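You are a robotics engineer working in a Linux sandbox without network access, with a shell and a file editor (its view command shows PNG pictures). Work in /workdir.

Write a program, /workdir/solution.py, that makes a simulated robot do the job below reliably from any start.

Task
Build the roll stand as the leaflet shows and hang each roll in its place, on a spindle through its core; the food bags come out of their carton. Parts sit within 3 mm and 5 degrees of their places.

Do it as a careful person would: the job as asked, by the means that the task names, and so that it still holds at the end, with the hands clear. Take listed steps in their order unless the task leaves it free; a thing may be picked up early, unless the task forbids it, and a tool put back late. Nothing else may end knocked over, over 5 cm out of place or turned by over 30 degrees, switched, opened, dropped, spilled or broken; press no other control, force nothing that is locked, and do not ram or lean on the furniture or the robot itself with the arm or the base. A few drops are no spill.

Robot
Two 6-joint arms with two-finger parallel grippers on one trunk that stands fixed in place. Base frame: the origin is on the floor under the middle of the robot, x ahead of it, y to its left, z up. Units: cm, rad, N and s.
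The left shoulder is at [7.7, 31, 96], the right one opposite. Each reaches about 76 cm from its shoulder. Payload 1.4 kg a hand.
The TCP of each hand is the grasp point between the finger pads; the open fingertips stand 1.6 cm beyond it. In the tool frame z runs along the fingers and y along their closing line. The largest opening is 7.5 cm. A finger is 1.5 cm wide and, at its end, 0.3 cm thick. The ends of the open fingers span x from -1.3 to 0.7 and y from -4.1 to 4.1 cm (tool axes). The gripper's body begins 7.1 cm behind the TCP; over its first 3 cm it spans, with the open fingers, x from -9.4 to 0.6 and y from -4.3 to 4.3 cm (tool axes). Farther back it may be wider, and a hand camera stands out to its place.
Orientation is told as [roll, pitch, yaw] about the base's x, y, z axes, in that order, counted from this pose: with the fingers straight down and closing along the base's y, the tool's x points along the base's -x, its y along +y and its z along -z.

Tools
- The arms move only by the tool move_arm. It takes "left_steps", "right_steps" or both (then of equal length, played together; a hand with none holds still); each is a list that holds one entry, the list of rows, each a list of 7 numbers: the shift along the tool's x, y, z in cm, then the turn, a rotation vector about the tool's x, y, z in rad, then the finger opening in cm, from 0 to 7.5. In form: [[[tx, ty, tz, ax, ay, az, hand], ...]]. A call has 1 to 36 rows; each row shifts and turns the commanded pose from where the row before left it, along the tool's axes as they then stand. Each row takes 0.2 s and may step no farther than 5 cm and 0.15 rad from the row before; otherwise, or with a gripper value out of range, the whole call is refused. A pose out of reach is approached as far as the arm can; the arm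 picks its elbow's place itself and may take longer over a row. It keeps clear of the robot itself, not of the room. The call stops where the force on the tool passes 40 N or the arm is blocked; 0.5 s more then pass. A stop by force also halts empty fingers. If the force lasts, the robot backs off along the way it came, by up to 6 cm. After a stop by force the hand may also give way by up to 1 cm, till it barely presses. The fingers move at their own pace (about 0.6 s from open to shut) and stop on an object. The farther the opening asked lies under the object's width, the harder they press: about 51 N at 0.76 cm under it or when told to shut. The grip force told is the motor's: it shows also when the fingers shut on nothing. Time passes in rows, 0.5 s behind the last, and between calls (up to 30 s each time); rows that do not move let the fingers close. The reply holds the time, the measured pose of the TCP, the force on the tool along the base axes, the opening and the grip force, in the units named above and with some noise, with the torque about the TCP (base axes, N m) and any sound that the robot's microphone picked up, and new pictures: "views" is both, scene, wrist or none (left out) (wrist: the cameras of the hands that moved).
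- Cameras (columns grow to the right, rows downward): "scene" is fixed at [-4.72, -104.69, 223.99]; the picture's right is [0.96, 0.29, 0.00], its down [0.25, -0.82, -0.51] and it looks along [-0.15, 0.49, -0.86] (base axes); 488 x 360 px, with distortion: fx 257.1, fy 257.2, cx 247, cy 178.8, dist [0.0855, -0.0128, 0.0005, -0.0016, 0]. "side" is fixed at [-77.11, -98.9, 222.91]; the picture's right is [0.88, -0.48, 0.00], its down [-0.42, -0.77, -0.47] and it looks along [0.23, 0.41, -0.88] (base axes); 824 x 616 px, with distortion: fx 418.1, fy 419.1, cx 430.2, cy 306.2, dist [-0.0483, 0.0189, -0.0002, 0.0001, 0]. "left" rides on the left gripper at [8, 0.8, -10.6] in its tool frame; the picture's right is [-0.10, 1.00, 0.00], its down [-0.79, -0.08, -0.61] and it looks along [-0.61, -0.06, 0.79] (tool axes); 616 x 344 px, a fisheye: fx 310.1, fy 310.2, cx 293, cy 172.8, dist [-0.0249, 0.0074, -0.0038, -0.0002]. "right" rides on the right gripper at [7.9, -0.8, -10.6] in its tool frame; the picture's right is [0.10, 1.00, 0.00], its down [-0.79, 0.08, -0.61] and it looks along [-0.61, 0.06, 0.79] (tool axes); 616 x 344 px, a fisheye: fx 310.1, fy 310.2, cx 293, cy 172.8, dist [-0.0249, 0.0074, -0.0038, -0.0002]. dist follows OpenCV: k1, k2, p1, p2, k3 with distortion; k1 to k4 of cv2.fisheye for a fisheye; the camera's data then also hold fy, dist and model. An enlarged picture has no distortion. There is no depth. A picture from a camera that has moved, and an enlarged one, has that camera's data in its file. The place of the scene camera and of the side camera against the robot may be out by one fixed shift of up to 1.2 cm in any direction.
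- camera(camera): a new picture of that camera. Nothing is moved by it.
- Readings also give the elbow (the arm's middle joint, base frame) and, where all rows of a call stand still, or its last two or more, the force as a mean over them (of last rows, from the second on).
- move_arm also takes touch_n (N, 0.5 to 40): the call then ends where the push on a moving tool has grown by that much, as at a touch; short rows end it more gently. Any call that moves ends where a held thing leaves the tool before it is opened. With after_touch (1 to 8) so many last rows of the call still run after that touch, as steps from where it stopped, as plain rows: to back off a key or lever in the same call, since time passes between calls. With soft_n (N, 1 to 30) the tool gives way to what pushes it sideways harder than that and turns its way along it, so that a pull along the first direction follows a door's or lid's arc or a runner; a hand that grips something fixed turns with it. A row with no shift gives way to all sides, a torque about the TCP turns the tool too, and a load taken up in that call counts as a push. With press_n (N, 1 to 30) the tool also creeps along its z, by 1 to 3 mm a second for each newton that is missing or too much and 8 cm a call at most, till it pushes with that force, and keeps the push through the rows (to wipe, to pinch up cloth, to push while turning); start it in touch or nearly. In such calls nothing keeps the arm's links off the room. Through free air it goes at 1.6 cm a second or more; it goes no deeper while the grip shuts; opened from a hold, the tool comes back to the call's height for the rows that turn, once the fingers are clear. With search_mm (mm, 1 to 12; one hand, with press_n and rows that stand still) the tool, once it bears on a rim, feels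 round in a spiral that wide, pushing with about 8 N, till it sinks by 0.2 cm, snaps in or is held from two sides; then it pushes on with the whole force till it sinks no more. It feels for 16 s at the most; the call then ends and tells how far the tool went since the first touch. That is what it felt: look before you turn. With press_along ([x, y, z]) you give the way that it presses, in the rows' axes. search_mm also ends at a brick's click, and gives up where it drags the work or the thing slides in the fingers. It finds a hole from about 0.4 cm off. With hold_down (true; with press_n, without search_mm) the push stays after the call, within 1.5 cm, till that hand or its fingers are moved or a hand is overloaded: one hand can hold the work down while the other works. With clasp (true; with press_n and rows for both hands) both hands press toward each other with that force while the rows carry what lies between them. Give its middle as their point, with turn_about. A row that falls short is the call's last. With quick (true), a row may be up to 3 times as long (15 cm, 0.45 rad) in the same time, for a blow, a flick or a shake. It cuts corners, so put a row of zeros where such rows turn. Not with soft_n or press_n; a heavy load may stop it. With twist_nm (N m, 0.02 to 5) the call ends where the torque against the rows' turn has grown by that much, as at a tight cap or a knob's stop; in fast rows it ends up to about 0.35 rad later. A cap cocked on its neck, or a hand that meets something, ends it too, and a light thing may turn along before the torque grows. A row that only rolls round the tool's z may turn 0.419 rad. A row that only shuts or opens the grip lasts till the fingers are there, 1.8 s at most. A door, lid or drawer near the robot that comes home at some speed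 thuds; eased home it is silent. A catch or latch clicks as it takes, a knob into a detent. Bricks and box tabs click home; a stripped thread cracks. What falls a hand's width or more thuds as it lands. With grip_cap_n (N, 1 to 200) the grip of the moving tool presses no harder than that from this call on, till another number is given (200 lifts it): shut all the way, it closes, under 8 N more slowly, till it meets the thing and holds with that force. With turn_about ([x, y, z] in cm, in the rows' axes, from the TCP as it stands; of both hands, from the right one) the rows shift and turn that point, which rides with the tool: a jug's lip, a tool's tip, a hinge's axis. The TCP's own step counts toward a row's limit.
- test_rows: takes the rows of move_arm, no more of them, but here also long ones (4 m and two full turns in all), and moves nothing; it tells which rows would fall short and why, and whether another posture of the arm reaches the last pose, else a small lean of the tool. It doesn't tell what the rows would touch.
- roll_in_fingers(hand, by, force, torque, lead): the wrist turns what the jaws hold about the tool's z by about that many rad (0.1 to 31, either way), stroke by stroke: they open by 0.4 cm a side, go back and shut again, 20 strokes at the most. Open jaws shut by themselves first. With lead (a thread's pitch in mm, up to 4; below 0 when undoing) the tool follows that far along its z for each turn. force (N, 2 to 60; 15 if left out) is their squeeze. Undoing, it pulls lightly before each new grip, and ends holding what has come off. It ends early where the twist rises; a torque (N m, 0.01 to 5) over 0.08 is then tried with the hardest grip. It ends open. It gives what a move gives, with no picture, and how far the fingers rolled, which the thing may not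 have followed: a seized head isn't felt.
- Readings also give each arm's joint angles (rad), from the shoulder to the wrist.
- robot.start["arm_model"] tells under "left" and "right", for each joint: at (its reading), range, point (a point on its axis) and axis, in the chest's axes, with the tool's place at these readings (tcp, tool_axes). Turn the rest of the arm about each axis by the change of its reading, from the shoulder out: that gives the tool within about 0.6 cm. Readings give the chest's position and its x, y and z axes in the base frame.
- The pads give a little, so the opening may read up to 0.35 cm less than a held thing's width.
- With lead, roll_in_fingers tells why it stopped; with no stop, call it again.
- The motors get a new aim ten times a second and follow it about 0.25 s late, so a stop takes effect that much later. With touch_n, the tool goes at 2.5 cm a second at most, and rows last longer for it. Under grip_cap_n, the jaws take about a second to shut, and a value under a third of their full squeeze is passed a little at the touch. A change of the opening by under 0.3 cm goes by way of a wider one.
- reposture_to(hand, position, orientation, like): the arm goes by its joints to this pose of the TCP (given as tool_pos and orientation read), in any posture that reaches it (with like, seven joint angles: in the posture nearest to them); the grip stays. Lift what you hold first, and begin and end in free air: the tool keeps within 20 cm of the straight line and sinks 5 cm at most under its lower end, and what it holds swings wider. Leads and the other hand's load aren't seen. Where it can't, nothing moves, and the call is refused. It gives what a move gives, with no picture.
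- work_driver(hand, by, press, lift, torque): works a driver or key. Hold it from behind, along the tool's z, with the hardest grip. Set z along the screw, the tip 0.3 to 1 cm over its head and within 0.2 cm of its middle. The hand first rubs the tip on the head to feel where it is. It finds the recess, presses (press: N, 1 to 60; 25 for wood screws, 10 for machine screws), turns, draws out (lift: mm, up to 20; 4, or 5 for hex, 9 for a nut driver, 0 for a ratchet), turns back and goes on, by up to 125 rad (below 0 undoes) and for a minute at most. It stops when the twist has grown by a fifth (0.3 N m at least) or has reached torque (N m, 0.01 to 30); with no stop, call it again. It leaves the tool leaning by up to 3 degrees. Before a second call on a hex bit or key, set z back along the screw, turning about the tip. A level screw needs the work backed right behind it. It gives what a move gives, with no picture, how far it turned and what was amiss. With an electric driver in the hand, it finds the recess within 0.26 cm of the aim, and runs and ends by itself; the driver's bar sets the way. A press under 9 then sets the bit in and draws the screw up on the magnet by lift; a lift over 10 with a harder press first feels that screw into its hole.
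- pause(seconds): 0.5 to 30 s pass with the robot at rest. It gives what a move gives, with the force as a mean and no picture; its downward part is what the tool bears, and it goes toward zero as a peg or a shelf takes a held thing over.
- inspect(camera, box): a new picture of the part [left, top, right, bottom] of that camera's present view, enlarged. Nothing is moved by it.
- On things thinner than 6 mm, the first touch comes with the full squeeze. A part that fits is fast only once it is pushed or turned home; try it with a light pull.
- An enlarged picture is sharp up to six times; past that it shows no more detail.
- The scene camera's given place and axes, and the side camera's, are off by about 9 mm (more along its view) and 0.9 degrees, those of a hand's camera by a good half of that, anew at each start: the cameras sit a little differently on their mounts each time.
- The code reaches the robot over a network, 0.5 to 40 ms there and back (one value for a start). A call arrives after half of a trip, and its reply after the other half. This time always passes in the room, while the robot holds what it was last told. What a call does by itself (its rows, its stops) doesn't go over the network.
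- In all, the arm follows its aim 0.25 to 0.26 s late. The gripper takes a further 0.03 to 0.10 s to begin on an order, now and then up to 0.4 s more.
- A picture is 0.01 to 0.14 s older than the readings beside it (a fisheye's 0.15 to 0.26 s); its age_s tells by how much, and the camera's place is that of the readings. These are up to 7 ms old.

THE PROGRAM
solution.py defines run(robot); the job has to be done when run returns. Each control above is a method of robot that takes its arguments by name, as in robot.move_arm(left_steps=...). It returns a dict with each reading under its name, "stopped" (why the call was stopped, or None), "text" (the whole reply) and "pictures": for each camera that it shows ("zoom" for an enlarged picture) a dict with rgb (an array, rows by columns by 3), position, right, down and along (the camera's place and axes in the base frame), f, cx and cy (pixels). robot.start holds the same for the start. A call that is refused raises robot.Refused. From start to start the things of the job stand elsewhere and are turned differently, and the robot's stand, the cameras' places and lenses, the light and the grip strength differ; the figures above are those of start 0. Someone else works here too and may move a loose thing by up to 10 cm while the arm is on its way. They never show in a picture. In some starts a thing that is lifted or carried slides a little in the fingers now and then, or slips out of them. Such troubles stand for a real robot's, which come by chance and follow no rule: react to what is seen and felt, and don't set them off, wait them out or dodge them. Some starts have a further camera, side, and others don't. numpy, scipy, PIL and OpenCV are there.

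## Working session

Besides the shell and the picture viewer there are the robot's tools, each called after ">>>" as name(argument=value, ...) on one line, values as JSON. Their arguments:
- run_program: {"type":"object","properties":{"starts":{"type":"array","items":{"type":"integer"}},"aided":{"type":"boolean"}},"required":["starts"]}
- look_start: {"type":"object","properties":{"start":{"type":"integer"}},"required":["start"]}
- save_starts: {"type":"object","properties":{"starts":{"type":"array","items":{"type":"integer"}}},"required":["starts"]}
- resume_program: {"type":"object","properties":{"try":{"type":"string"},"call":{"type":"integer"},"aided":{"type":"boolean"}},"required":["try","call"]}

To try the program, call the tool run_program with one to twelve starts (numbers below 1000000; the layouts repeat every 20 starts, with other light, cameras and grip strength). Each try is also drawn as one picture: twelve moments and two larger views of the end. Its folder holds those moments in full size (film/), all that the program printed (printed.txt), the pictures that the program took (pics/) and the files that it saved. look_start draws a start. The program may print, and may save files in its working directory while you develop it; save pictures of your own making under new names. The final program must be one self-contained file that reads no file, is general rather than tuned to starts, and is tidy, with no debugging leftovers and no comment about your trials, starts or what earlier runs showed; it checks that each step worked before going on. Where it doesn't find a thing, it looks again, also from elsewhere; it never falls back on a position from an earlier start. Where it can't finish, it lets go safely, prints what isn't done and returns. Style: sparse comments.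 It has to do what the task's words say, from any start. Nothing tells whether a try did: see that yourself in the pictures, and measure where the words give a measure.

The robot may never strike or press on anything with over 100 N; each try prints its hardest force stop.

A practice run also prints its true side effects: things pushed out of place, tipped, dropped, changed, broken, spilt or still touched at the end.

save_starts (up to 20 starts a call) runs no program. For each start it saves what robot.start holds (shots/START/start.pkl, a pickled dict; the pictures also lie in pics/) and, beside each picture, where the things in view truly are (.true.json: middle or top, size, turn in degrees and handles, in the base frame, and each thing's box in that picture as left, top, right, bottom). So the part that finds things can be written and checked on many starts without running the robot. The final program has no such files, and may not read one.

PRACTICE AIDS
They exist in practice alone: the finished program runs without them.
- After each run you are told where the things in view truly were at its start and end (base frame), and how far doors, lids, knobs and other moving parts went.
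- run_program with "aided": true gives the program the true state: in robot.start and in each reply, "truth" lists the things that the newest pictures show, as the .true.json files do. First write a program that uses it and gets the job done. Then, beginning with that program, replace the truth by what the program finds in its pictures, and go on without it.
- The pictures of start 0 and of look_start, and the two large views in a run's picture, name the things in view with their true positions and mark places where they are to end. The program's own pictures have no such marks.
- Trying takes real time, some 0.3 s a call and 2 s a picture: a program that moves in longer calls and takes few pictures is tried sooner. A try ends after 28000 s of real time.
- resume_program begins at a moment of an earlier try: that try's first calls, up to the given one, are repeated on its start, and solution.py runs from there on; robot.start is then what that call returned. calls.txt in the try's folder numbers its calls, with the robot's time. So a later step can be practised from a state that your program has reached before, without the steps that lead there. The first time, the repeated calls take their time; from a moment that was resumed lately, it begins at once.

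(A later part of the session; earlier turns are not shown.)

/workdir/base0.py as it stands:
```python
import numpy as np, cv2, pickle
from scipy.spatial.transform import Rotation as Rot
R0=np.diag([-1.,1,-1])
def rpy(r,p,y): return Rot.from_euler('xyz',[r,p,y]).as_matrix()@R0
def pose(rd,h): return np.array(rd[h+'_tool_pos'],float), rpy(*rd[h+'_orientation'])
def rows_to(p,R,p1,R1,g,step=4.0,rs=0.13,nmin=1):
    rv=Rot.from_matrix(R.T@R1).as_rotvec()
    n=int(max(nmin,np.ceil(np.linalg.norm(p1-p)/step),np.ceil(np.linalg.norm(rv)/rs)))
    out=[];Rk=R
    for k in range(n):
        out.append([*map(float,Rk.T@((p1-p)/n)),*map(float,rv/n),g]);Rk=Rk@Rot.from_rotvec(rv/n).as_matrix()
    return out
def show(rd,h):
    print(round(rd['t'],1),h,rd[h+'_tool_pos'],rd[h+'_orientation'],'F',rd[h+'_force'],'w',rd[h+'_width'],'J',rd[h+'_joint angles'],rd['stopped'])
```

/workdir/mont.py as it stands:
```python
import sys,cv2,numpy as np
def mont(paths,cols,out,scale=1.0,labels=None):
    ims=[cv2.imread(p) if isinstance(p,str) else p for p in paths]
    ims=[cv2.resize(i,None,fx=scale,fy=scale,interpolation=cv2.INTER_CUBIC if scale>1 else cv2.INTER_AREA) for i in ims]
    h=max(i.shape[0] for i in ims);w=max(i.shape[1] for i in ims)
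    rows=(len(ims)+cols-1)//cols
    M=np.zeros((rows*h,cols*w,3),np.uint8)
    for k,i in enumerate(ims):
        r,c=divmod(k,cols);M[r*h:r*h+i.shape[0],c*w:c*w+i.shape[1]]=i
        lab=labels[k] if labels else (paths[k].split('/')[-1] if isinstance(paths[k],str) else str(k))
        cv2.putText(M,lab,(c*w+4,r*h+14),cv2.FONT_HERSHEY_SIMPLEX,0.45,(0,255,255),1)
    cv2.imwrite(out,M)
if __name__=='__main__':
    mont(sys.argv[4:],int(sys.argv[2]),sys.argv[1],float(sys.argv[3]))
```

>>> run_program(starts=[1])

```text
start 1: the program ran to its end; ended at 15 s after 14 calls; force stops 0; side effects: none; picture: runs/005_start1/film.png
truly, at the start (base frame, cm): roll stand base middle [42.8, 6.2, 76.1], turned -87.0 degrees; slotted side panel middle [40.6, 48.6, 80.9], turned 3.0 degrees; notched tie rail middle [41.0, 41.0, 77.1], turned 3.0 degrees; slotted side panel middle [40.8, 44.8, 80.9], turned 3.0 degrees; notched tie rail middle [41.2, 37.2, 77.1], turned 3.0 degrees; roll spindle middle [41.4, 33.9, 76.5], turned 3.0 degrees; white food bag roll middle [39.4, -34.8, 77.0], turned 3.0 degrees; roll spindle middle [41.5, 30.6, 76.5], turned 3.0 degrees; blue cling film roll middle [44.1, -19.9, 76.5], turned 3.0 degrees; roll spindle middle [41.7, 27.3, 76.5], turned 3.0 degrees; brown baking paper roll middle [43.7, -12.6, 76.9], turned 3.0 degrees; roll spindle middle [41.9, 24.0, 76.5], turned 3.0 degrees; silver foil roll middle [39.7, -27.4, 76.5], turned 2.0 degrees; green parts board middle [53.3, 6.7, 75.1], turned -87.0 degrees; opened carton middle [45.1, -34.5, 78.3], turned -87.0 degrees
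truly, at the end (base frame, cm): roll stand base middle [42.8, 6.2, 76.1], turned -87.0 degrees; slotted side panel middle [40.6, 48.6, 80.9], turned 3.0 degrees; notched tie rail middle [41.0, 41.0, 77.1], turned 3.0 degrees; slotted side panel middle [40.8, 44.8, 80.9], turned 3.0 degrees; notched tie rail middle [41.2, 37.2, 77.1], turned 3.0 degrees; roll spindle middle [41.4, 33.9, 76.5], turned 3.0 degrees; white food bag roll middle [39.4, -34.8, 77.0], turned 3.0 degrees; roll spindle middle [41.5, 30.6, 76.5], turned 3.0 degrees; blue cling film roll middle [44.1, -19.9, 76.5], turned 3.0 degrees; roll spindle middle [41.7, 27.3, 76.5], turned 3.0 degrees; brown baking paper roll middle [43.7, -12.6, 76.9], turned 3.0 degrees; roll spindle middle [41.9, 24.0, 76.5], turned 3.0 degrees; silver foil roll middle [39.7, -27.4, 76.5], turned 2.0 degrees; opened carton middle [45.1, -34.5, 78.3], turned -87.0 degrees
2.2 right [24.78, -35.04, 99.96] [-0.007, 0.0, -0.003] F [-1.6, 1.1, -1.9] w 7.5 J [-0.209, -0.133, 0.0, 1.871, 1.4, 1.578, -0.206] None
3.1 left [30.2, 21.95, 98.02] [-0.004, -0.004, 0.002] F [2.8, -1.4, 0.3] w 7.48 J [0.274, 0.091, 0.0, 1.73, 1.316, 1.569, 0.276] None
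5.8 left [35.33, 11.52, 90.89] [0.058, -0.625, 1.22] F [-4.8, 5.0, -1.5] w 7.48 J [0.719, 0.511, 0.0, 1.501, 1.443, 2.122, 2.049] None
7.1 left [36.17, 14.46, 95.54] [0.047, -0.133, 1.25] F [5.7, -2.3, 1.3] w 7.48 J [0.41, 0.295, 0.0, 1.566, 1.339, 1.698, 1.667] None
9.9 left [29.15, 22.4, 92.9] [-0.056, -0.142, -0.136] F [4.4, -1.1, 0.9] w 7.48 J [0.269, -0.059, 0.0, 2.073, 0.981, 1.534, 0.133] None
11.8 left [34.86, 47.06, 98.85] [-0.057, 0.056, -0.142] F [-7.5, -4.2, -3.7] w 7.48 J [-0.466, 0.468, 0.0, 1.223, 1.529, 1.555, -0.607] None
13.3 right [27.94, -20.24, 90.13] [0.006, -0.199, 0.0] F [4.7, 1.1, 2.2] w 7.5 J [0.398, -0.094, 0.0, 2.215, 0.834, 1.644, 0.391] None
14.7 right [25.2, -29.89, 86.24] [-0.004, -0.197, -0.004] F [2.3, 0.9, 0.1] w 7.5 J [0.009, -0.223, 0.0, 2.489, 0.679, 1.578, 0.012] None
```

```bash
cd /workdir; cat > zm.py <<'E'
import cv2,glob,sys
from mont import mont
# zm.py run cols scale [idx...] : montage of zoom pictures turned upright
fs=sorted(glob.glob(glob.glob(f'runs/{sys.argv[1]}_*')[0]+'/pics/*zoom.png'))
if len(sys.argv)>4: fs=[fs[int(i)] for i in sys.argv[4:]]
mont([cv2.rotate(cv2.imread(f),cv2.ROTATE_180) for f in fs],int(sys.argv[2]),'v/a.png',float(sys.argv[3]),[f.split('/')[-1] for f in fs])
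E
python3 zm.py 005 3 1
```

```text
(no output)
```

View /workdir/v/a.png

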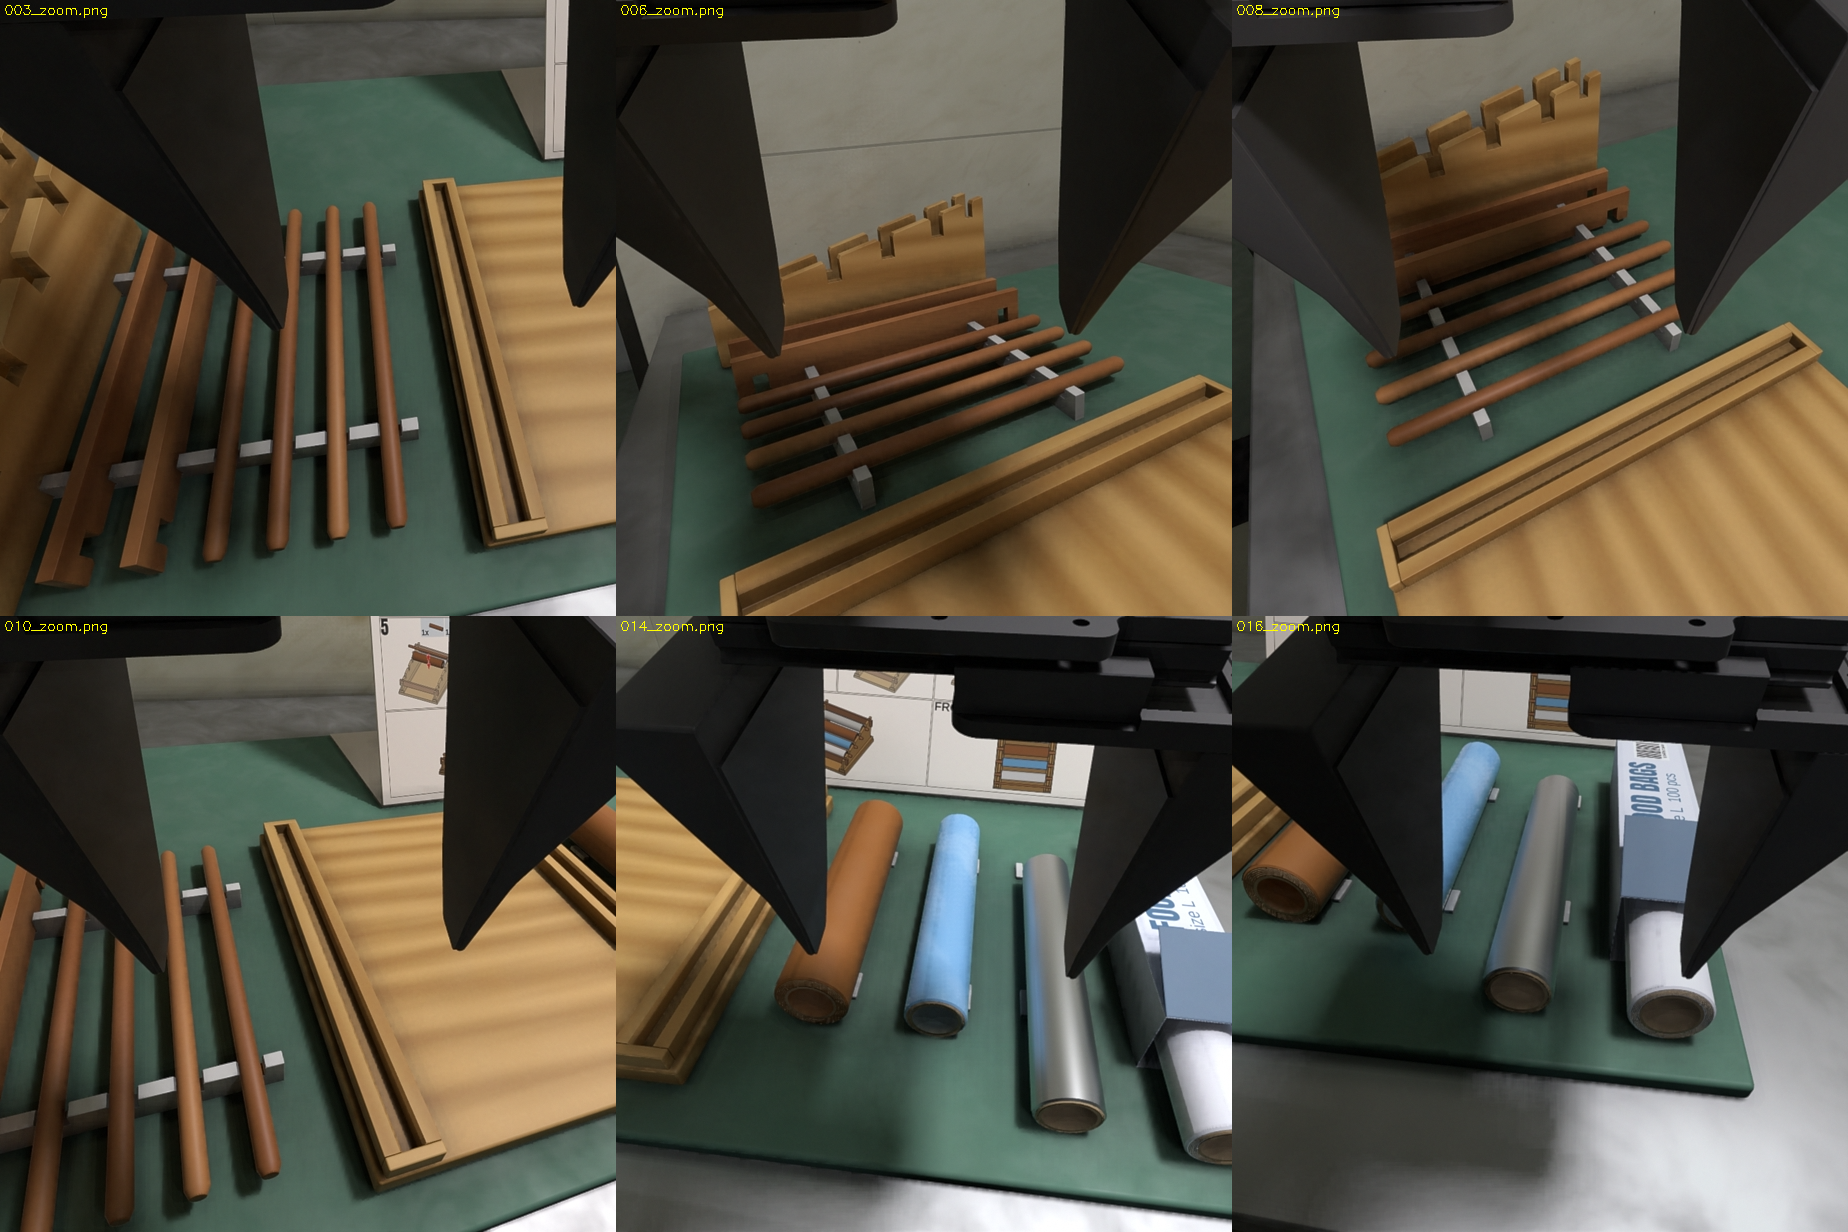

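```bash
cd /workdir; cat base0.py > solution.py; cat >> solution.py <<'E'
import time
def run(robot):
    last=[robot.start]
    def go(h,p,R,g=7.5,**k):
        p=np.array(p,float)
        rows=rows_to(*pose(last[0],h),p,R,g)
        r=robot.move_arm(**{h+'_steps':[rows]},**k);last[0]=r;show(r,h);return r
    t=time.time()
    go('right',[40,-20,92],rpy(0,-0.3,0))
    p0=np.array(last[0]['right_tool_pos'])
    for ax in (0,1,2):
      o=[]
      for d in [0,0]+[.1]*6+[-.1]*8:
        row=[0,0,0,0,0,0,7.5];row[ax]=d
        r=robot.move_arm(right_steps=[[row]]);last[0]=r
        o.append((pose(r,'right')[1].T@(np.array(r['right_tool_pos'])-p0)).round(2).tolist())
      print(ax,[x[ax] for x in o],o[-1])
    print(time.time()-t);t=time.time()
    go('left',[36,50,97],rpy(0,0,-1.0))
    r=go('left',[41,42,82],rpy(0,-0.6,-1.5),views='wrist');print(r['text'][-330:])
    robot.inspect(camera='left',box=[100,0,500,300])
    go('left',[38,42,95],rpy(0,-0.3,-1.0))
    go('left',[40,8,98],rpy(0,-0.9,-1.5))
    r=go('right',[38,-12,100],rpy(0,-0.2,0),views='wrist')
    robot.inspect(camera='left',box=[130,0,470,340])
    r=robot.inspect(camera='right',box=[0,0,616,344]);print(r['text'],r['pictures']['zoom']['rgb'].shape,r['pictures']['zoom']['f'])
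    r=robot.inspect(camera='right',box=[400,100,616,344]);print(r['text'],{k:(v if k!='rgb' else v.shape) for k,v in r['pictures']['zoom'].items()})
    print(time.time()-t)
E
```

```text
(no output)
```

>>> run_program(starts=[10])

```text
start 10: the program ran to its end; ended at 45 s after 58 calls; force stops 1, the hardest at 46 N; side effects: none; picture: runs/006_start10/film.png
truly, at the start (base frame, cm): roll stand base middle [41.2, -13.3, 76.1], turned -90.0 degrees; slotted side panel middle [41.3, 29.2, 80.9], turned 0.0 degrees; notched tie rail middle [41.3, 21.6, 77.1], turned 0.0 degrees; slotted side panel middle [41.3, 25.4, 80.9], turned 0.0 degrees; notched tie rail middle [41.3, 17.8, 77.1], turned 0.0 degrees; roll spindle middle [41.3, 14.5, 76.5], turned 0.0 degrees; white food bag roll middle [26.3, -52.8, 76.7], turned 88.0 degrees; roll spindle middle [41.3, 11.2, 76.5], turned 0.0 degrees; blue cling film roll middle [45.7, -39.8, 76.5], turned -170.0 degrees; roll spindle middle [41.3, 7.9, 76.5], turned 0.0 degrees; brown baking paper roll middle [41.2, -32.1, 76.9], turned 0.0 degrees; roll spindle middle [41.3, 4.6, 76.5], turned 0.0 degrees; silver foil roll middle [41.1, -46.7, 76.5], turned 0.0 degrees; opened carton middle [41.3, -54.0, 78.3], turned -90.0 degrees; green parts board middle [51.7, -13.3, 75.1], turned -90.0 degrees; roll stand leaflet middle [69.5, -35.4, 88.0], turned -90.0 degrees
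truly, at the end (base frame, cm): roll stand base middle [41.2, -13.3, 76.1], turned -90.0 degrees; slotted side panel middle [41.3, 29.2, 80.9], turned 0.0 degrees; notched tie rail middle [41.3, 21.6, 77.1], turned 0.0 degrees; slotted side panel middle [41.3, 25.4, 80.9], turned 0.0 degrees; notched tie rail middle [41.3, 17.8, 77.1], turned 0.0 degrees; roll spindle middle [41.3, 14.5, 76.5], turned 0.0 degrees; white food bag roll middle [26.3, -52.8, 76.7], turned 88.0 degrees; roll spindle middle [41.3, 11.2, 76.5], turned 0.0 degrees; blue cling film roll middle [45.7, -39.8, 76.5], turned -170.0 degrees; roll spindle middle [41.3, 7.9, 76.5], turned 0.0 degrees; brown baking paper roll middle [41.2, -32.1, 76.9], turned 0.0 degrees; roll spindle middle [41.3, 4.6, 76.5], turned 0.0 degrees; silver foil roll middle [41.1, -46.7, 76.5], turned 0.0 degrees; green parts board middle [51.7, -13.3, 75.1], turned -90.0 degrees; roll stand leaflet middle [69.5, -35.4, 88.0], turned -90.0 degrees
1.4 right [40.06, -19.84, 92.27] [0.007, -0.303, 0.002] F [0.1, -0.8, 1.7] w 7.51 J [0.291, 0.229, 0.0, 1.791, 0.831, 1.649, 0.278] None
0 [0.01, 0.01, 0.11, 0.19, 0.46, 0.57, 0.58, 0.7, 0.7, 0.61, 0.53, 0.35, 0.33, 0.18, -0.0, -0.16] [-0.16, -0.04, 0.2]
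1 [-0.03, -0.03, 0.04, 0.12, 0.11, 0.25, 0.36, 0.44, 0.43, 0.39, 0.33, 0.25, 0.13, -0.02, -0.15, -0.23] [-0.06, -0.23, 0.32]
2 [0.32, 0.32, 0.39, 0.39, 0.42, 0.44, 0.53, 0.64, 0.65, 0.64, 0.64, 0.61, 0.62, 0.53, 0.33, 0.35] [0.01, -0.25, 0.35]
28.150716066360474
38.8 left [32.41, 43.39, 97.95] [-0.196, -0.037, -0.747] F [-0.7, -26.3, 3.2] w 7.51 J [-0.398, 0.311, 0.0, 1.478, 1.517, 1.457, -1.157] None
39.8 left [31.86, 42.57, 98.39] [-0.227, -0.037, -0.7] F [0.9, -0.1, 2.2] w 7.51 J [-0.394, 0.305, 0.0, 1.473, 1.55, 1.435, -1.112] stopped in row 3 (left hand): the force on the tool passed its limit at 46 N (the readings are from after the stop); the commanded pose is now the measured one
's z of: [0.873, -0.349]
chest position: [-0.03, -0.01, 95.98]
chest axes: [[1.0, 0.0, 0.0], [0.0, 1.0, 0.0001], [0.0, -0.0001, 1.0]]
stops so far: 1, the hardest at 46 N
stopped in row 3 (left hand): the force on the tool passed its limit at 46 N (the readings are from after the stop); the commanded pose is now the measured one
41.2 left [37.04, 40.95, 95.44] [-0.046, -0.292, -1.019] F [2.3, -7.2, 5.7] w 7.51 J [-0.361, 0.239, 0.0, 1.637, 1.255, 1.278, -1.384] None
43.5 left [39.87, 9.12, 96.74] [0.098, -0.885, -1.614] F [-2.9, 1.5, 0.5] w 7.51 J [0.319, 0.168, 0.0, 1.831, 0.693, 0.775, -1.058] None
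44.6 right [38.0, -12.38, 100.0] [0.002, -0.201, -0.003] F [-5.8, -3.3, -4.5] w 7.51 J [0.49, 0.353, 0.0, 1.311, 1.299, 1.663, 0.485] None
0.46 times; it has an f, cx and cy of its own (616, 616, 3) 143.6
0.77 times; it has an f, cx and cy of its own {'position': array([ 28.13, -13.04, 108.71]), 'right': array([-0.0951,  0.9953, -0.0177]), 'down': array([0.6504, 0.0756, 0.7558]), 'along': array([ 0.7537,  0.0604, -0.6545]), 'f': 239.5, 'cx': 102.3, 'cy': 102.3, 'age_s': 0.203, 'rgb': (616, 616, 3)}
12.897463321685791
```

```bash
cd /workdir; python3 zm.py 006 2 1
```

```text
(no output)
```

View /workdir/v/a.png

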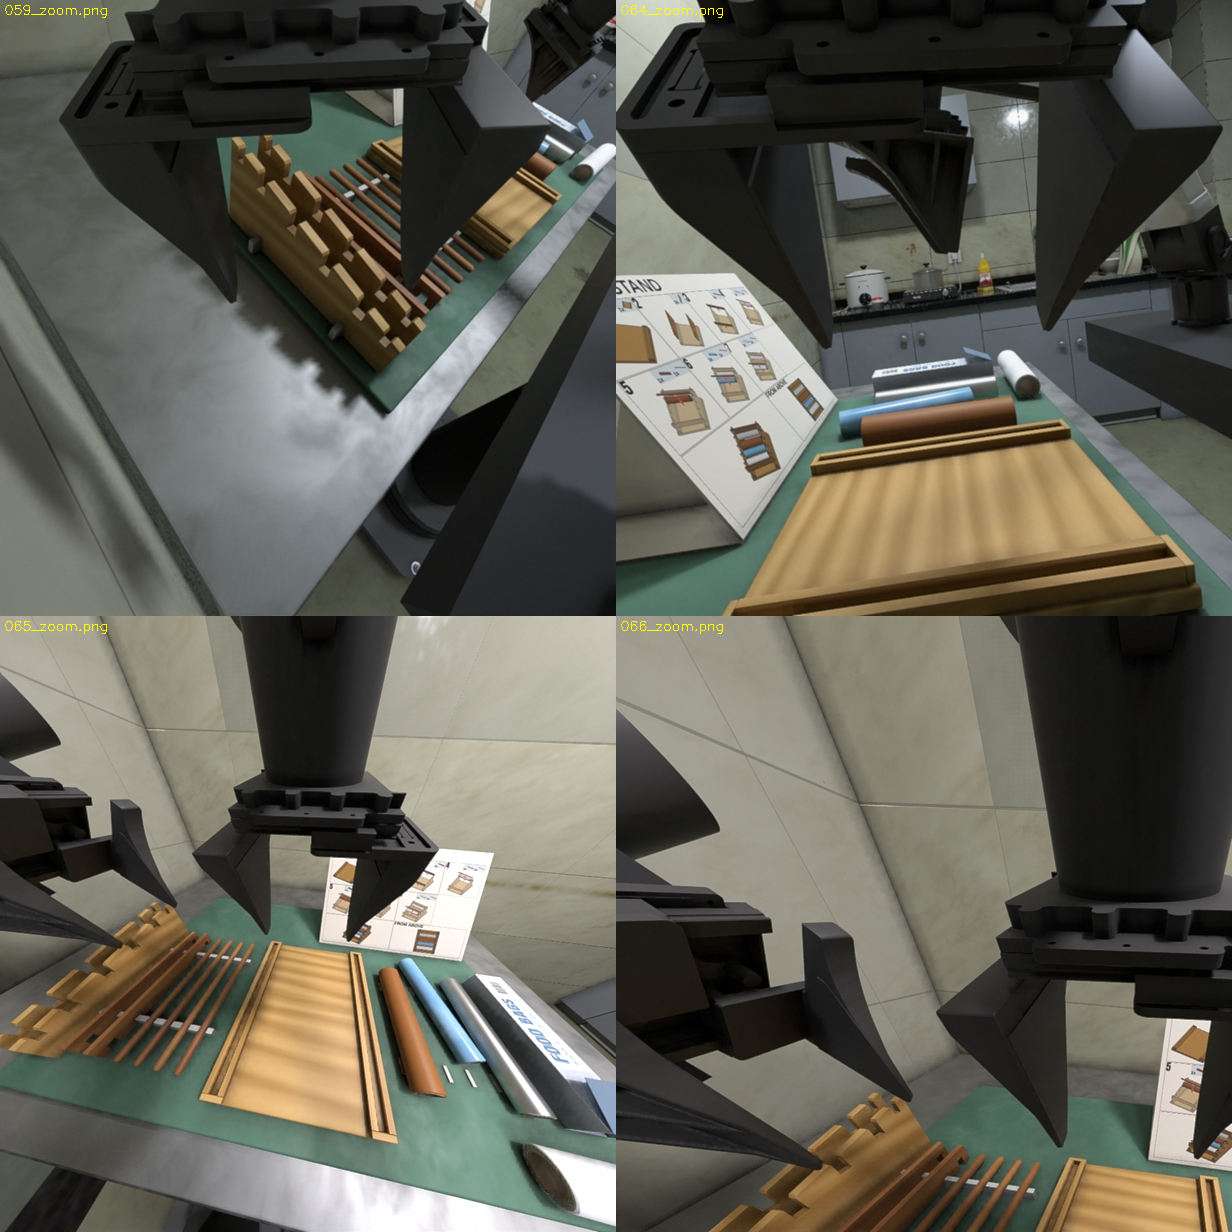

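```bash
cd /workdir
cat base0.py > solution.py; cat >> solution.py <<'E'
def fish(pic,P):
    d=np.array(P,float)-pic['position'];x,y,z=d@pic['right'],d@pic['down'],d@pic['along']
    r=np.hypot(x,y);th=np.arctan2(r,z);k=pic['dist'];td=th*(1+k[0]*th**2+k[1]*th**4)
    return pic['cx']+pic['f']*td*x/r,pic['cy']+pic['f']*td*y/r
def run(robot):
    last=[robot.start]
    def go(h,p,R,g=7.5,**k):
        p=np.array(p,float)
        rows=rows_to(*pose(last[0],h),p,R,g)+[[0,0,0,0,0,0,g]]*2
        r=robot.move_arm(**{h+'_steps':[rows]},**k);last[0]=r;show(r,h)
        print([l for l in r['text'].split('\n') if not l.startswith(('left_','right_','chest','t:'))])
        return r
    def zoom(h,P,half):
        u,v=fish(last[0]['pictures'][h],P)
        b=[int(max(0,u-half)),int(max(0,v-half)),int(min(616,u+half)),int(min(344,v+half))]
        print(b)
        if b[2]>b[0]+10 and b[3]>b[1]+10: robot.inspect(camera=h,box=b)
    go('right',[28,-35,100],rpy(0,0,0))
    go('left',[32,22,98],rpy(0,0,0))
    go('left',[42,20,92],rpy(0,-0.3,1.2))
    go('left',[44,16,90],rpy(0,-0.95,1.35),views='wrist')
    zoom('left',[41.7,37.3,81],135)
    zoom('left',[49,37.3,84],65);zoom('left',[34,37.3,81],65)
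    zoom('left',[53,29.7,77],45);zoom('left',[31,29.7,77],45)
    go('left',[40,20,95],rpy(0,-0.2,0.5))
    go('left',[33,10,88],rpy(0,-0.5,0),views='wrist')
    zoom('left',[29,10,77.5],70);zoom('left',[29,16,76.5],60);zoom('left',[28,31,76.5],60)
    go('left',[52,10,86],rpy(0,-0.3,0),views='wrist')
    zoom('left',[57,10.5,77.5],60)
    go('left',[70,10,100],rpy(0,-0.3,0))
E
```

```text
(no output)
```

>>> run_program(starts=[4])

```text
start 4: the program ran to its end; ended at 17 s after 16 calls; force stops 0; side effects: none; picture: runs/007_start4/film.png
truly, at the start (base frame, cm): roll stand base middle [43.3, -1.3, 76.1], turned -88.0 degrees; slotted side panel middle [41.5, 41.1, 80.9], turned 2.0 degrees; notched tie rail middle [41.9, 33.5, 77.1], turned 2.0 degrees; slotted side panel middle [41.7, 37.3, 80.9], turned 2.0 degrees; notched tie rail middle [42.0, 29.7, 77.1], turned 2.0 degrees; roll spindle middle [42.1, 26.4, 76.5], turned 2.0 degrees; white food bag roll middle [36.2, -50.4, 75.5], turned 171.0 degrees; roll spindle middle [42.3, 23.1, 76.5], turned 2.0 degrees; blue cling film roll middle [44.3, -27.4, 76.5], turned 2.0 degrees; roll spindle middle [42.4, 19.8, 76.5], turned 2.0 degrees; brown baking paper roll middle [44.0, -20.1, 76.9], turned 2.0 degrees; roll spindle middle [42.5, 16.5, 76.5], turned 2.0 degrees; silver foil roll middle [44.6, -34.7, 76.5], turned 2.0 degrees; opened carton middle [45.1, -42.0, 78.3], turned -88.0 degrees; green parts board middle [53.8, -0.9, 75.1], turned -88.0 degrees
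truly, at the end (base frame, cm): roll stand base middle [43.3, -1.3, 76.1], turned -88.0 degrees; slotted side panel middle [41.5, 41.1, 80.9], turned 2.0 degrees; notched tie rail middle [41.9, 33.5, 77.1], turned 2.0 degrees; slotted side panel middle [41.7, 37.3, 80.9], turned 2.0 degrees; notched tie rail middle [42.0, 29.7, 77.1], turned 2.0 degrees; roll spindle middle [42.1, 26.4, 76.5], turned 2.0 degrees; white food bag roll middle [36.2, -50.4, 75.5], turned 171.0 degrees; roll spindle middle [42.3, 23.1, 76.5], turned 2.0 degrees; blue cling film roll middle [44.3, -27.4, 76.5], turned 2.0 degrees; roll spindle middle [42.4, 19.8, 76.5], turned 2.0 degrees; brown baking paper roll middle [44.0, -20.1, 76.9], turned 2.0 degrees; roll spindle middle [42.5, 16.5, 76.5], turned 2.0 degrees; silver foil roll middle [44.6, -34.7, 76.5], turned 2.0 degrees; green parts board middle [53.8, -0.9, 75.1], turned -88.0 degrees; opened carton middle [45.1, -42.0, 78.3], turned -88.0 degrees; roll stand leaflet middle [72.5, -22.2, 88.0], turned -88.0 degrees
2.0 right [27.92, -35.25, 99.92] [-0.009, -0.002, -0.007] F [1.0, 1.0, 0.3] w 7.52 J [-0.192, -0.016, 0.0, 1.765, 1.389, 1.58, -0.187] None
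["right joints allow a turn about the tool's z of: [2.443, -1.92]"]
4.1 left [31.72, 22.14, 98.1] [0.0, 0.002, -0.007] F [-1.3, 0.8, 0.1] w 7.48 J [0.257, 0.15, 0.0, 1.66, 1.332, 1.571, 0.25] None
["left joints allow a turn about the tool's z of: [2.443, -1.745]"]
7.0 left [42.22, 19.86, 91.9] [-0.004, -0.297, 1.204] F [-2.1, 0.5, 0.0] w 7.48 J [0.29, 0.403, 0.0, 1.559, 1.152, 1.868, 1.491] None
["left joints allow a turn about the tool's z of: [3.665, -0.524]"]
8.7 left [43.73, 16.73, 90.24] [0.004, -0.857, 1.328] F [-3.4, 3.4, -0.8] w 7.48 J [0.569, 0.742, 0.0, 1.232, 1.529, 2.367, 2.053] None
['left hand out of reach, approached as far as the arm can: row 6 (row 6: joint 4, 6 at its end (1 is at the shoulder); short by 0.7 cm and 0.087 rad)', "left joints allow a turn about the tool's z of: [0.175, 0.0]"]
[225, 0, 495, 225]
[234, 59, 364, 189]
[362, 18, 492, 148]
[189, 5, 279, 95]
[412, 0, 502, 61]
11.6 left [40.04, 19.83, 94.65] [0.007, -0.2, 0.499] F [-0.6, -0.2, -1.0] w 7.48 J [0.274, 0.314, 0.0, 1.576, 1.114, 1.716, 0.763] None
["left joints allow a turn about the tool's z of: [2.967, -1.222]"]
13.5 left [33.02, 10.13, 88.21] [-0.002, -0.496, 0.002] F [3.9, -2.8, 0.5] w 7.48 J [0.712, 0.099, 0.0, 2.14, 0.513, 1.885, 0.651] None
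["left joints allow a turn about the tool's z of: [2.793, -1.396]"]
[204, 0, 344, 28]
[317, 0, 437, 7]
[504, 0, 616, 31]
15.5 left [51.83, 9.85, 86.48] [0.003, -0.312, 0.002] F [-3.6, 2.0, -0.1] w 7.48 J [0.422, 0.862, 0.0, 1.044, 0.951, 1.702, 0.407] None
["left joints allow a turn about the tool's z of: [2.443, -1.571]"]
[242, 45, 362, 165]
16.6 left [55.78, 9.88, 89.49] [-0.004, -0.321, -0.002] F [-3.1, -0.1, 0.4] w 7.48 J [0.391, 1.197, 0.0, 0.286, 1.356, 1.688, 0.37] None
["left hand out of reach, approached as far as the arm can: row 2 (row 2: the arm can't take that pose from this posture; short by 3.0 cm and 0.0 rad)", "left joints allow a turn about the tool's z of: [0.0, -1.571]"]
```

```bash
cd /workdir; python3 zm.py 007 3 1
```

```text
(no output)
```

View /workdir/v/a.png

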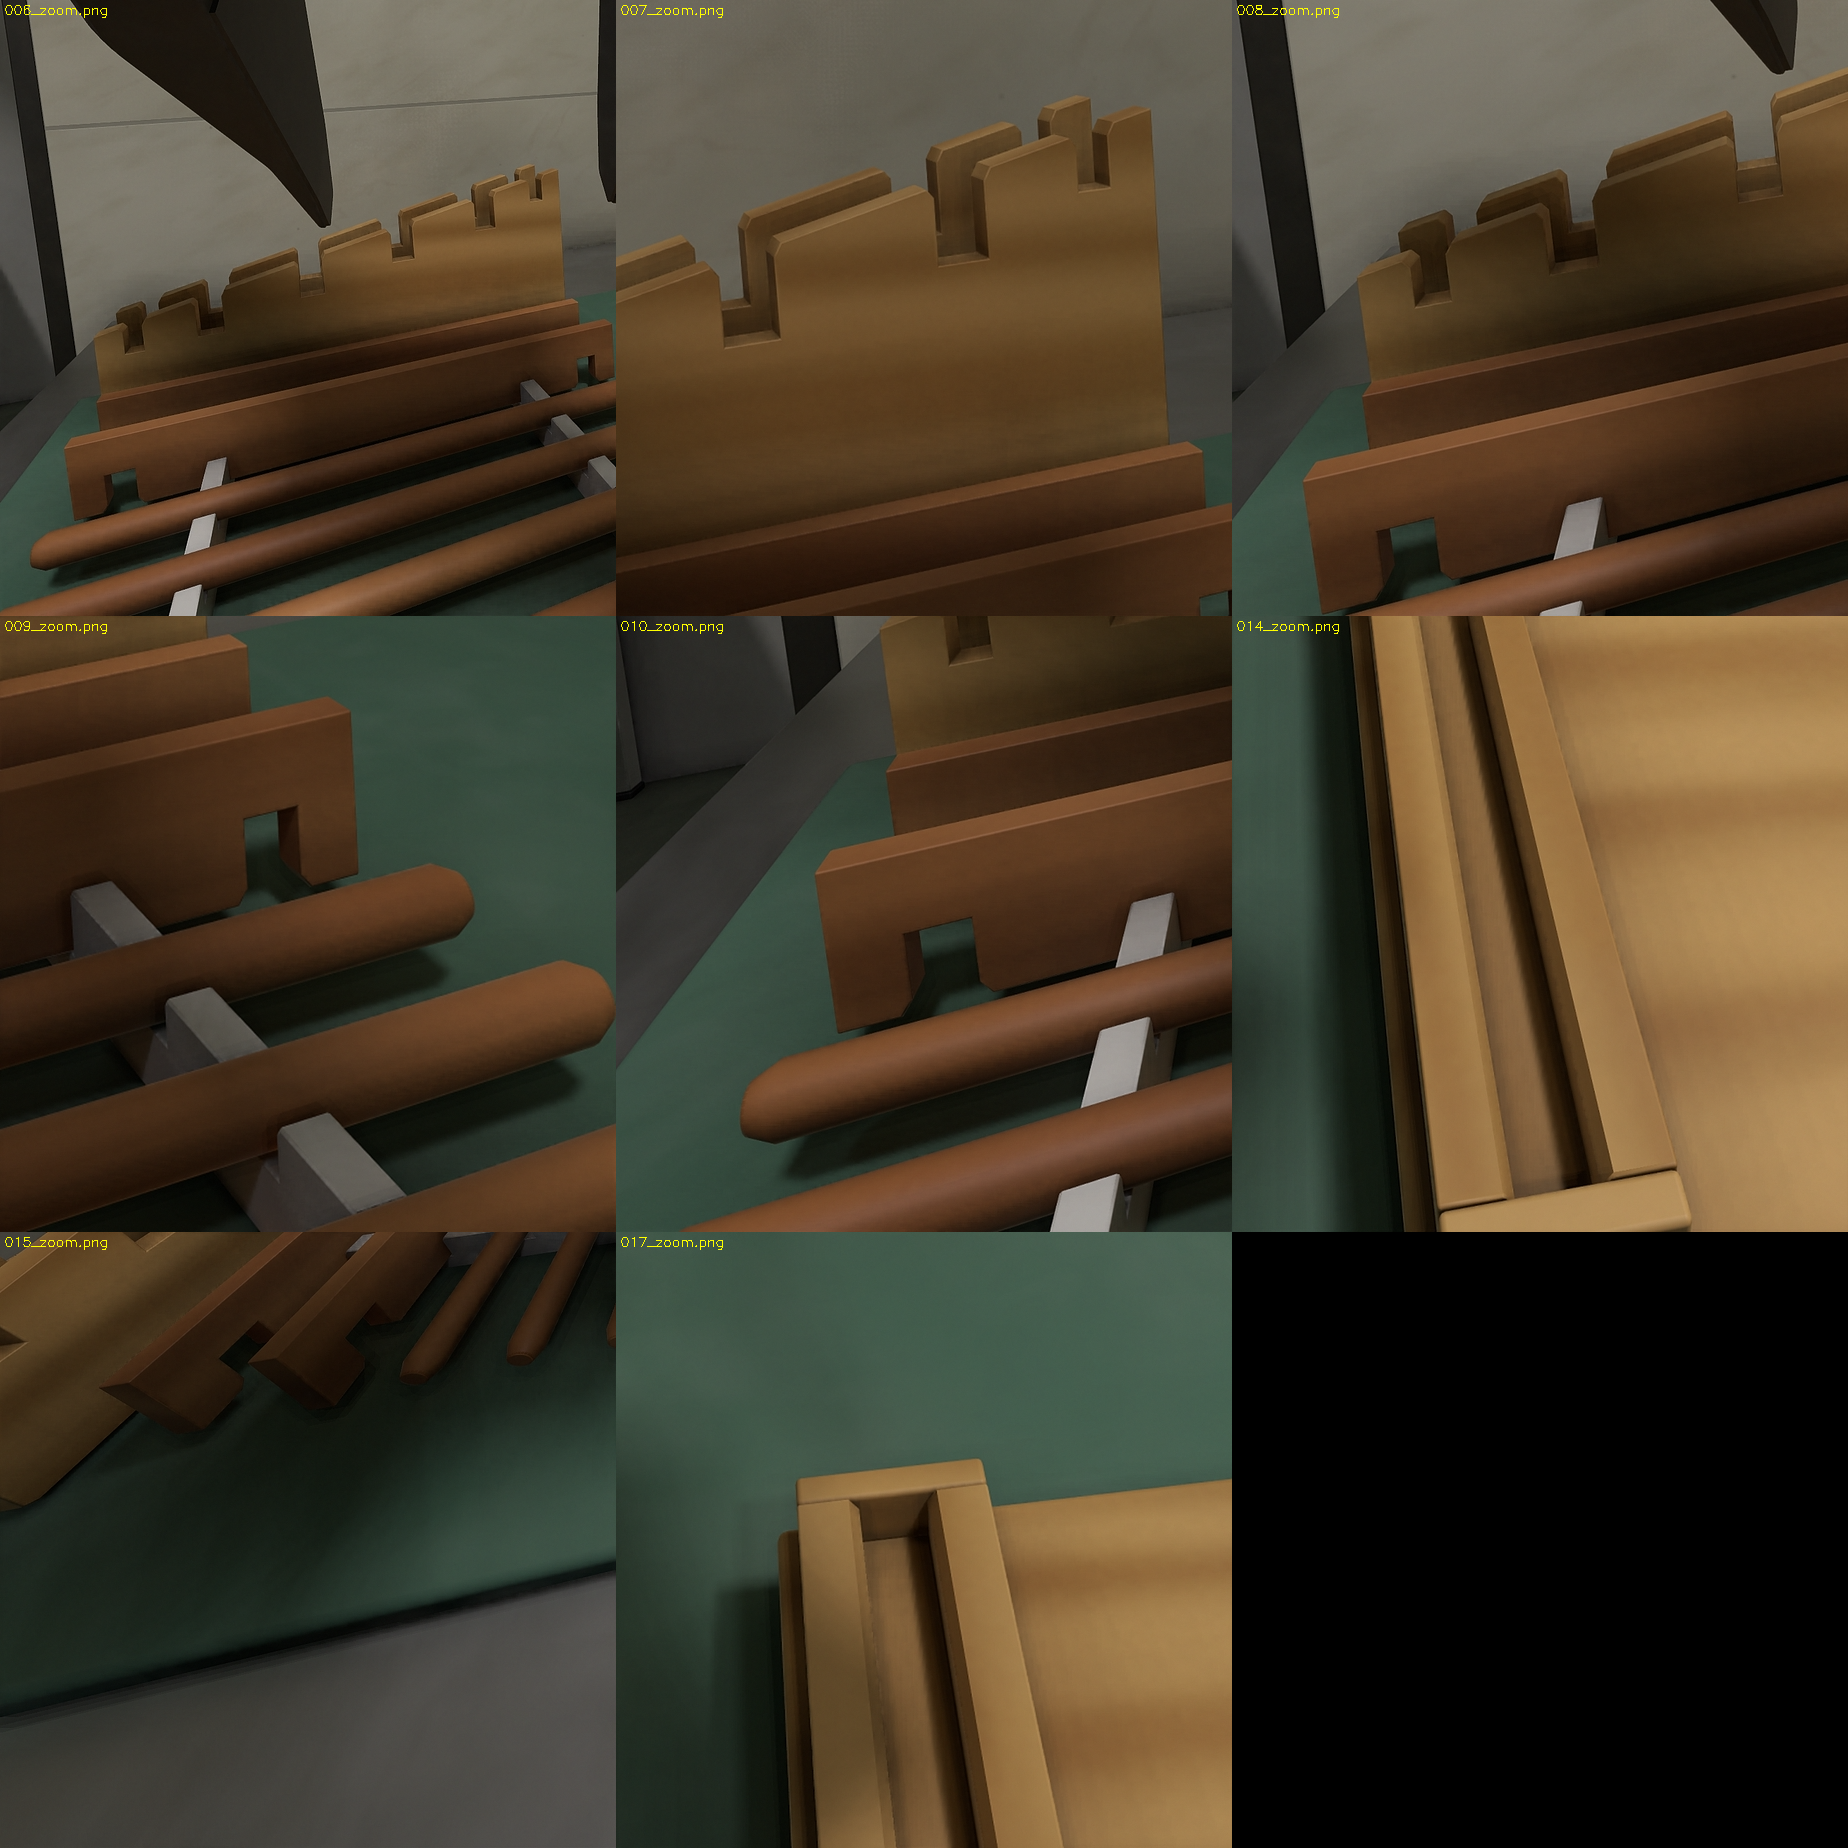

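```bash
cd /workdir; cat > meas.py <<'E'
import json,numpy as np,glob
from scipy.optimize import least_squares
from scipy.spatial.transform import Rotation as Rot
np.set_printoptions(precision=2,suppress=True,linewidth=150)
def cam(run,n): return json.load(open(glob.glob(f'runs/{run}_*/pics/{n:03d}_zoom.json')[0]))
def ray(c,u,v):
    u=615-(u%616);v=615-(v%616)
    return np.array([(u+.5-c['cx'])/c['f'],(v+.5-c['cy'])/c['f'],1])
def pnp(obs,c,org,yaw):
    Rb=Rot.from_euler('z',yaw).as_matrix()
    Rc=Rb.T@np.array([c['right'],c['down'],c['along']]).T;pc=Rb.T@(np.array(c['position'])-org)
    def f(x):
        R=Rot.from_rotvec(x[:3]).as_matrix()@Rc;p=pc+x[3:]
        return np.concatenate([((R.T@(np.array(P)-p))[:2]/(R.T@(np.array(P)-p))[2]-r[:2])*1000 for r,P in obs])
    s=least_squares(f,np.zeros(6));print('res mrad',s.fun,'rot deg',np.degrees(s.x[:3]),'shift',s.x[3:])
    return Rot.from_rotvec(s.x[:3]).as_matrix()@Rc,pc+s.x[3:]
def hit(R,p,r,ax,val):
    d=R@r;return p+d*(val-p[ax])/d[ax]
if __name__=='__main__':
    C={n:cam('007',n) for n in range(6,11)}
    obs=[(ray(C[10],815,873),(-13,30.7,78.7)),(ray(C[10],838,1033),(-13,30.7,75.5)),(ray(C[9],350,712),(13,30.7,78.7)),(ray(C[9],358,873),(13,30.7,75.5)),(ray(C[10],887,772),(-13,34.5,78.7)),(ray(C[9],247,645),(13,34.5,78.7)),(ray(C[7],1151,109),(14,38.2,86.8))]
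    R,p=pnp(obs,C[7],np.array([43.3,-1.3,0]),np.radians(2.4))
    for u,v in [(1151,109),(1113,122),(1107,132),(1110,185),(1078,191),(1075,148),(1068,138),(990,166),(985,177),(989,257),(938,266),(934,200),(926,189),(781,240),(775,251),(780,337),(724,348),(719,278),(709,265),(1168,440)]: print(hit(R,p,ray(C[7],u,v),1,38.2)[[0,2]]-[0,75],end=' ')
    print()
    for u,v in [(1776,130),(1783,192),(1739,202),(1734,148),(1727,138),(1600,188),(1593,202),(1600,261),(1551,274),(1546,215),(1540,208),(1450,244),(1446,255),(1451,299),(1416,307),(1411,265),(1402,257),(1357,275),(1371,380)]: print(hit(R,p,ray(C[8],u,v),1,38.2)[[0,2]]-[0,75],end=' ')
    print()
    for u,v in [(902,934),(972,917),(982,980),(995,991),(910,1000),(902,1017)]: print(hit(R,p,ray(C[10],u,v),1,30.7)[[0,2]]-[0,75.5],end=' ')
    for u,v in [(243,819),(297,806),(301,872),(311,885),(247,889),(238,906)]: print(hit(R,p,ray(C[9],u,v),1,30.7)[[0,2]]-[0,75.5],end=' ')
    print('\nrack')
    for u,v in [(1134,902),(1174,893),(1100,1030),(1150,1018),(1061,1191),(1118,1175)]: print(hit(R,p,ray(C[10],u,v),2,76.7),end=' ')
    for u,v in [(72,890),(111,881),(167,998),(211,987),(280,1126),(328,1113)]: print(hit(R,p,ray(C[9],u,v),2,76.7),end=' ')
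    print('\ntip',[hit(R,p,ray(C[10],u,v),1,27.8) for u,v in [(741,1110),(780,1057),(775,1142),(745,1090),(744,1134)]])
E
python3 meas.py
```

```text
res mrad [ 0.11  0.26 -0.5  -0.67  0.41  1.17 -0.04 -1.31  0.16  0.52 -0.02 -0.15 -0.02  0.23] rot deg [-1.71  0.38  0.71] shift [ 0.34 -0.31 -0.06]
[14.   11.79] [12.85 11.56] [12.66 11.32] [12.65  9.89] [11.71  9.84] [11.7 11. ] [11.52 11.28] [ 9.29 10.8 ] [ 9.13 10.53] [9.08 8.44] [7.68 8.4 ] [ 7.71 10.11] [ 7.51 10.42] [3.69 9.63] [3.52 9.38] [3.46 7.22] [2.07 7.17] [2.1  8.91] [1.89 9.26] [13.91  2.65] 
[-2.13  8.11] [-2.11  6.02] [-3.49  5.94] [-3.47  7.73] [-3.65  8.09] [-7.47  7.13] [-7.71  6.73] [-7.71  4.84] [-9.09  4.72] [-9.03  6.57] [-9.17  6.82] [-11.63   6.18] [-11.77   5.87] [-11.79   4.52] [-12.7    4.47] [-12.68   5.75] [-12.88   6.04] [-14.03   5.74] [-14.05   2.56] 
[-11.79   1.62] [-10.64   1.61] [-10.61   0.31] [-10.43   0.02] [-11.82   0.29] [-11.98  -0.  ] [10.66  1.63] [11.79  1.62] [11.79  0.35] [11.99  0.05] [10.66  0.3 ] [10.46  0.02] 
rack
[-7.83 30.52 76.7 ] [-7.09 30.48 76.7 ] [-7.85 26.89 76.7 ] [-7.06 26.83 76.7 ] [-7.81 23.57 76.7 ] [-7.07 23.52 76.7 ] [ 7.17 30.54 76.7 ] [ 7.91 30.52 76.7 ] [ 7.19 26.92 76.7 ] [ 7.93 26.89 76.7 ] [ 7.21 23.62 76.7 ] [ 7.93 23.58 76.7 ] 
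tip [array([-13.28,  27.8 ,  76.45]), array([-12.66,  27.8 ,  77.17]), array([-12.9 ,  27.8 ,  75.75]), array([-13.19,  27.8 ,  76.77]), array([-13.29,  27.8 ,  76.03])]
```

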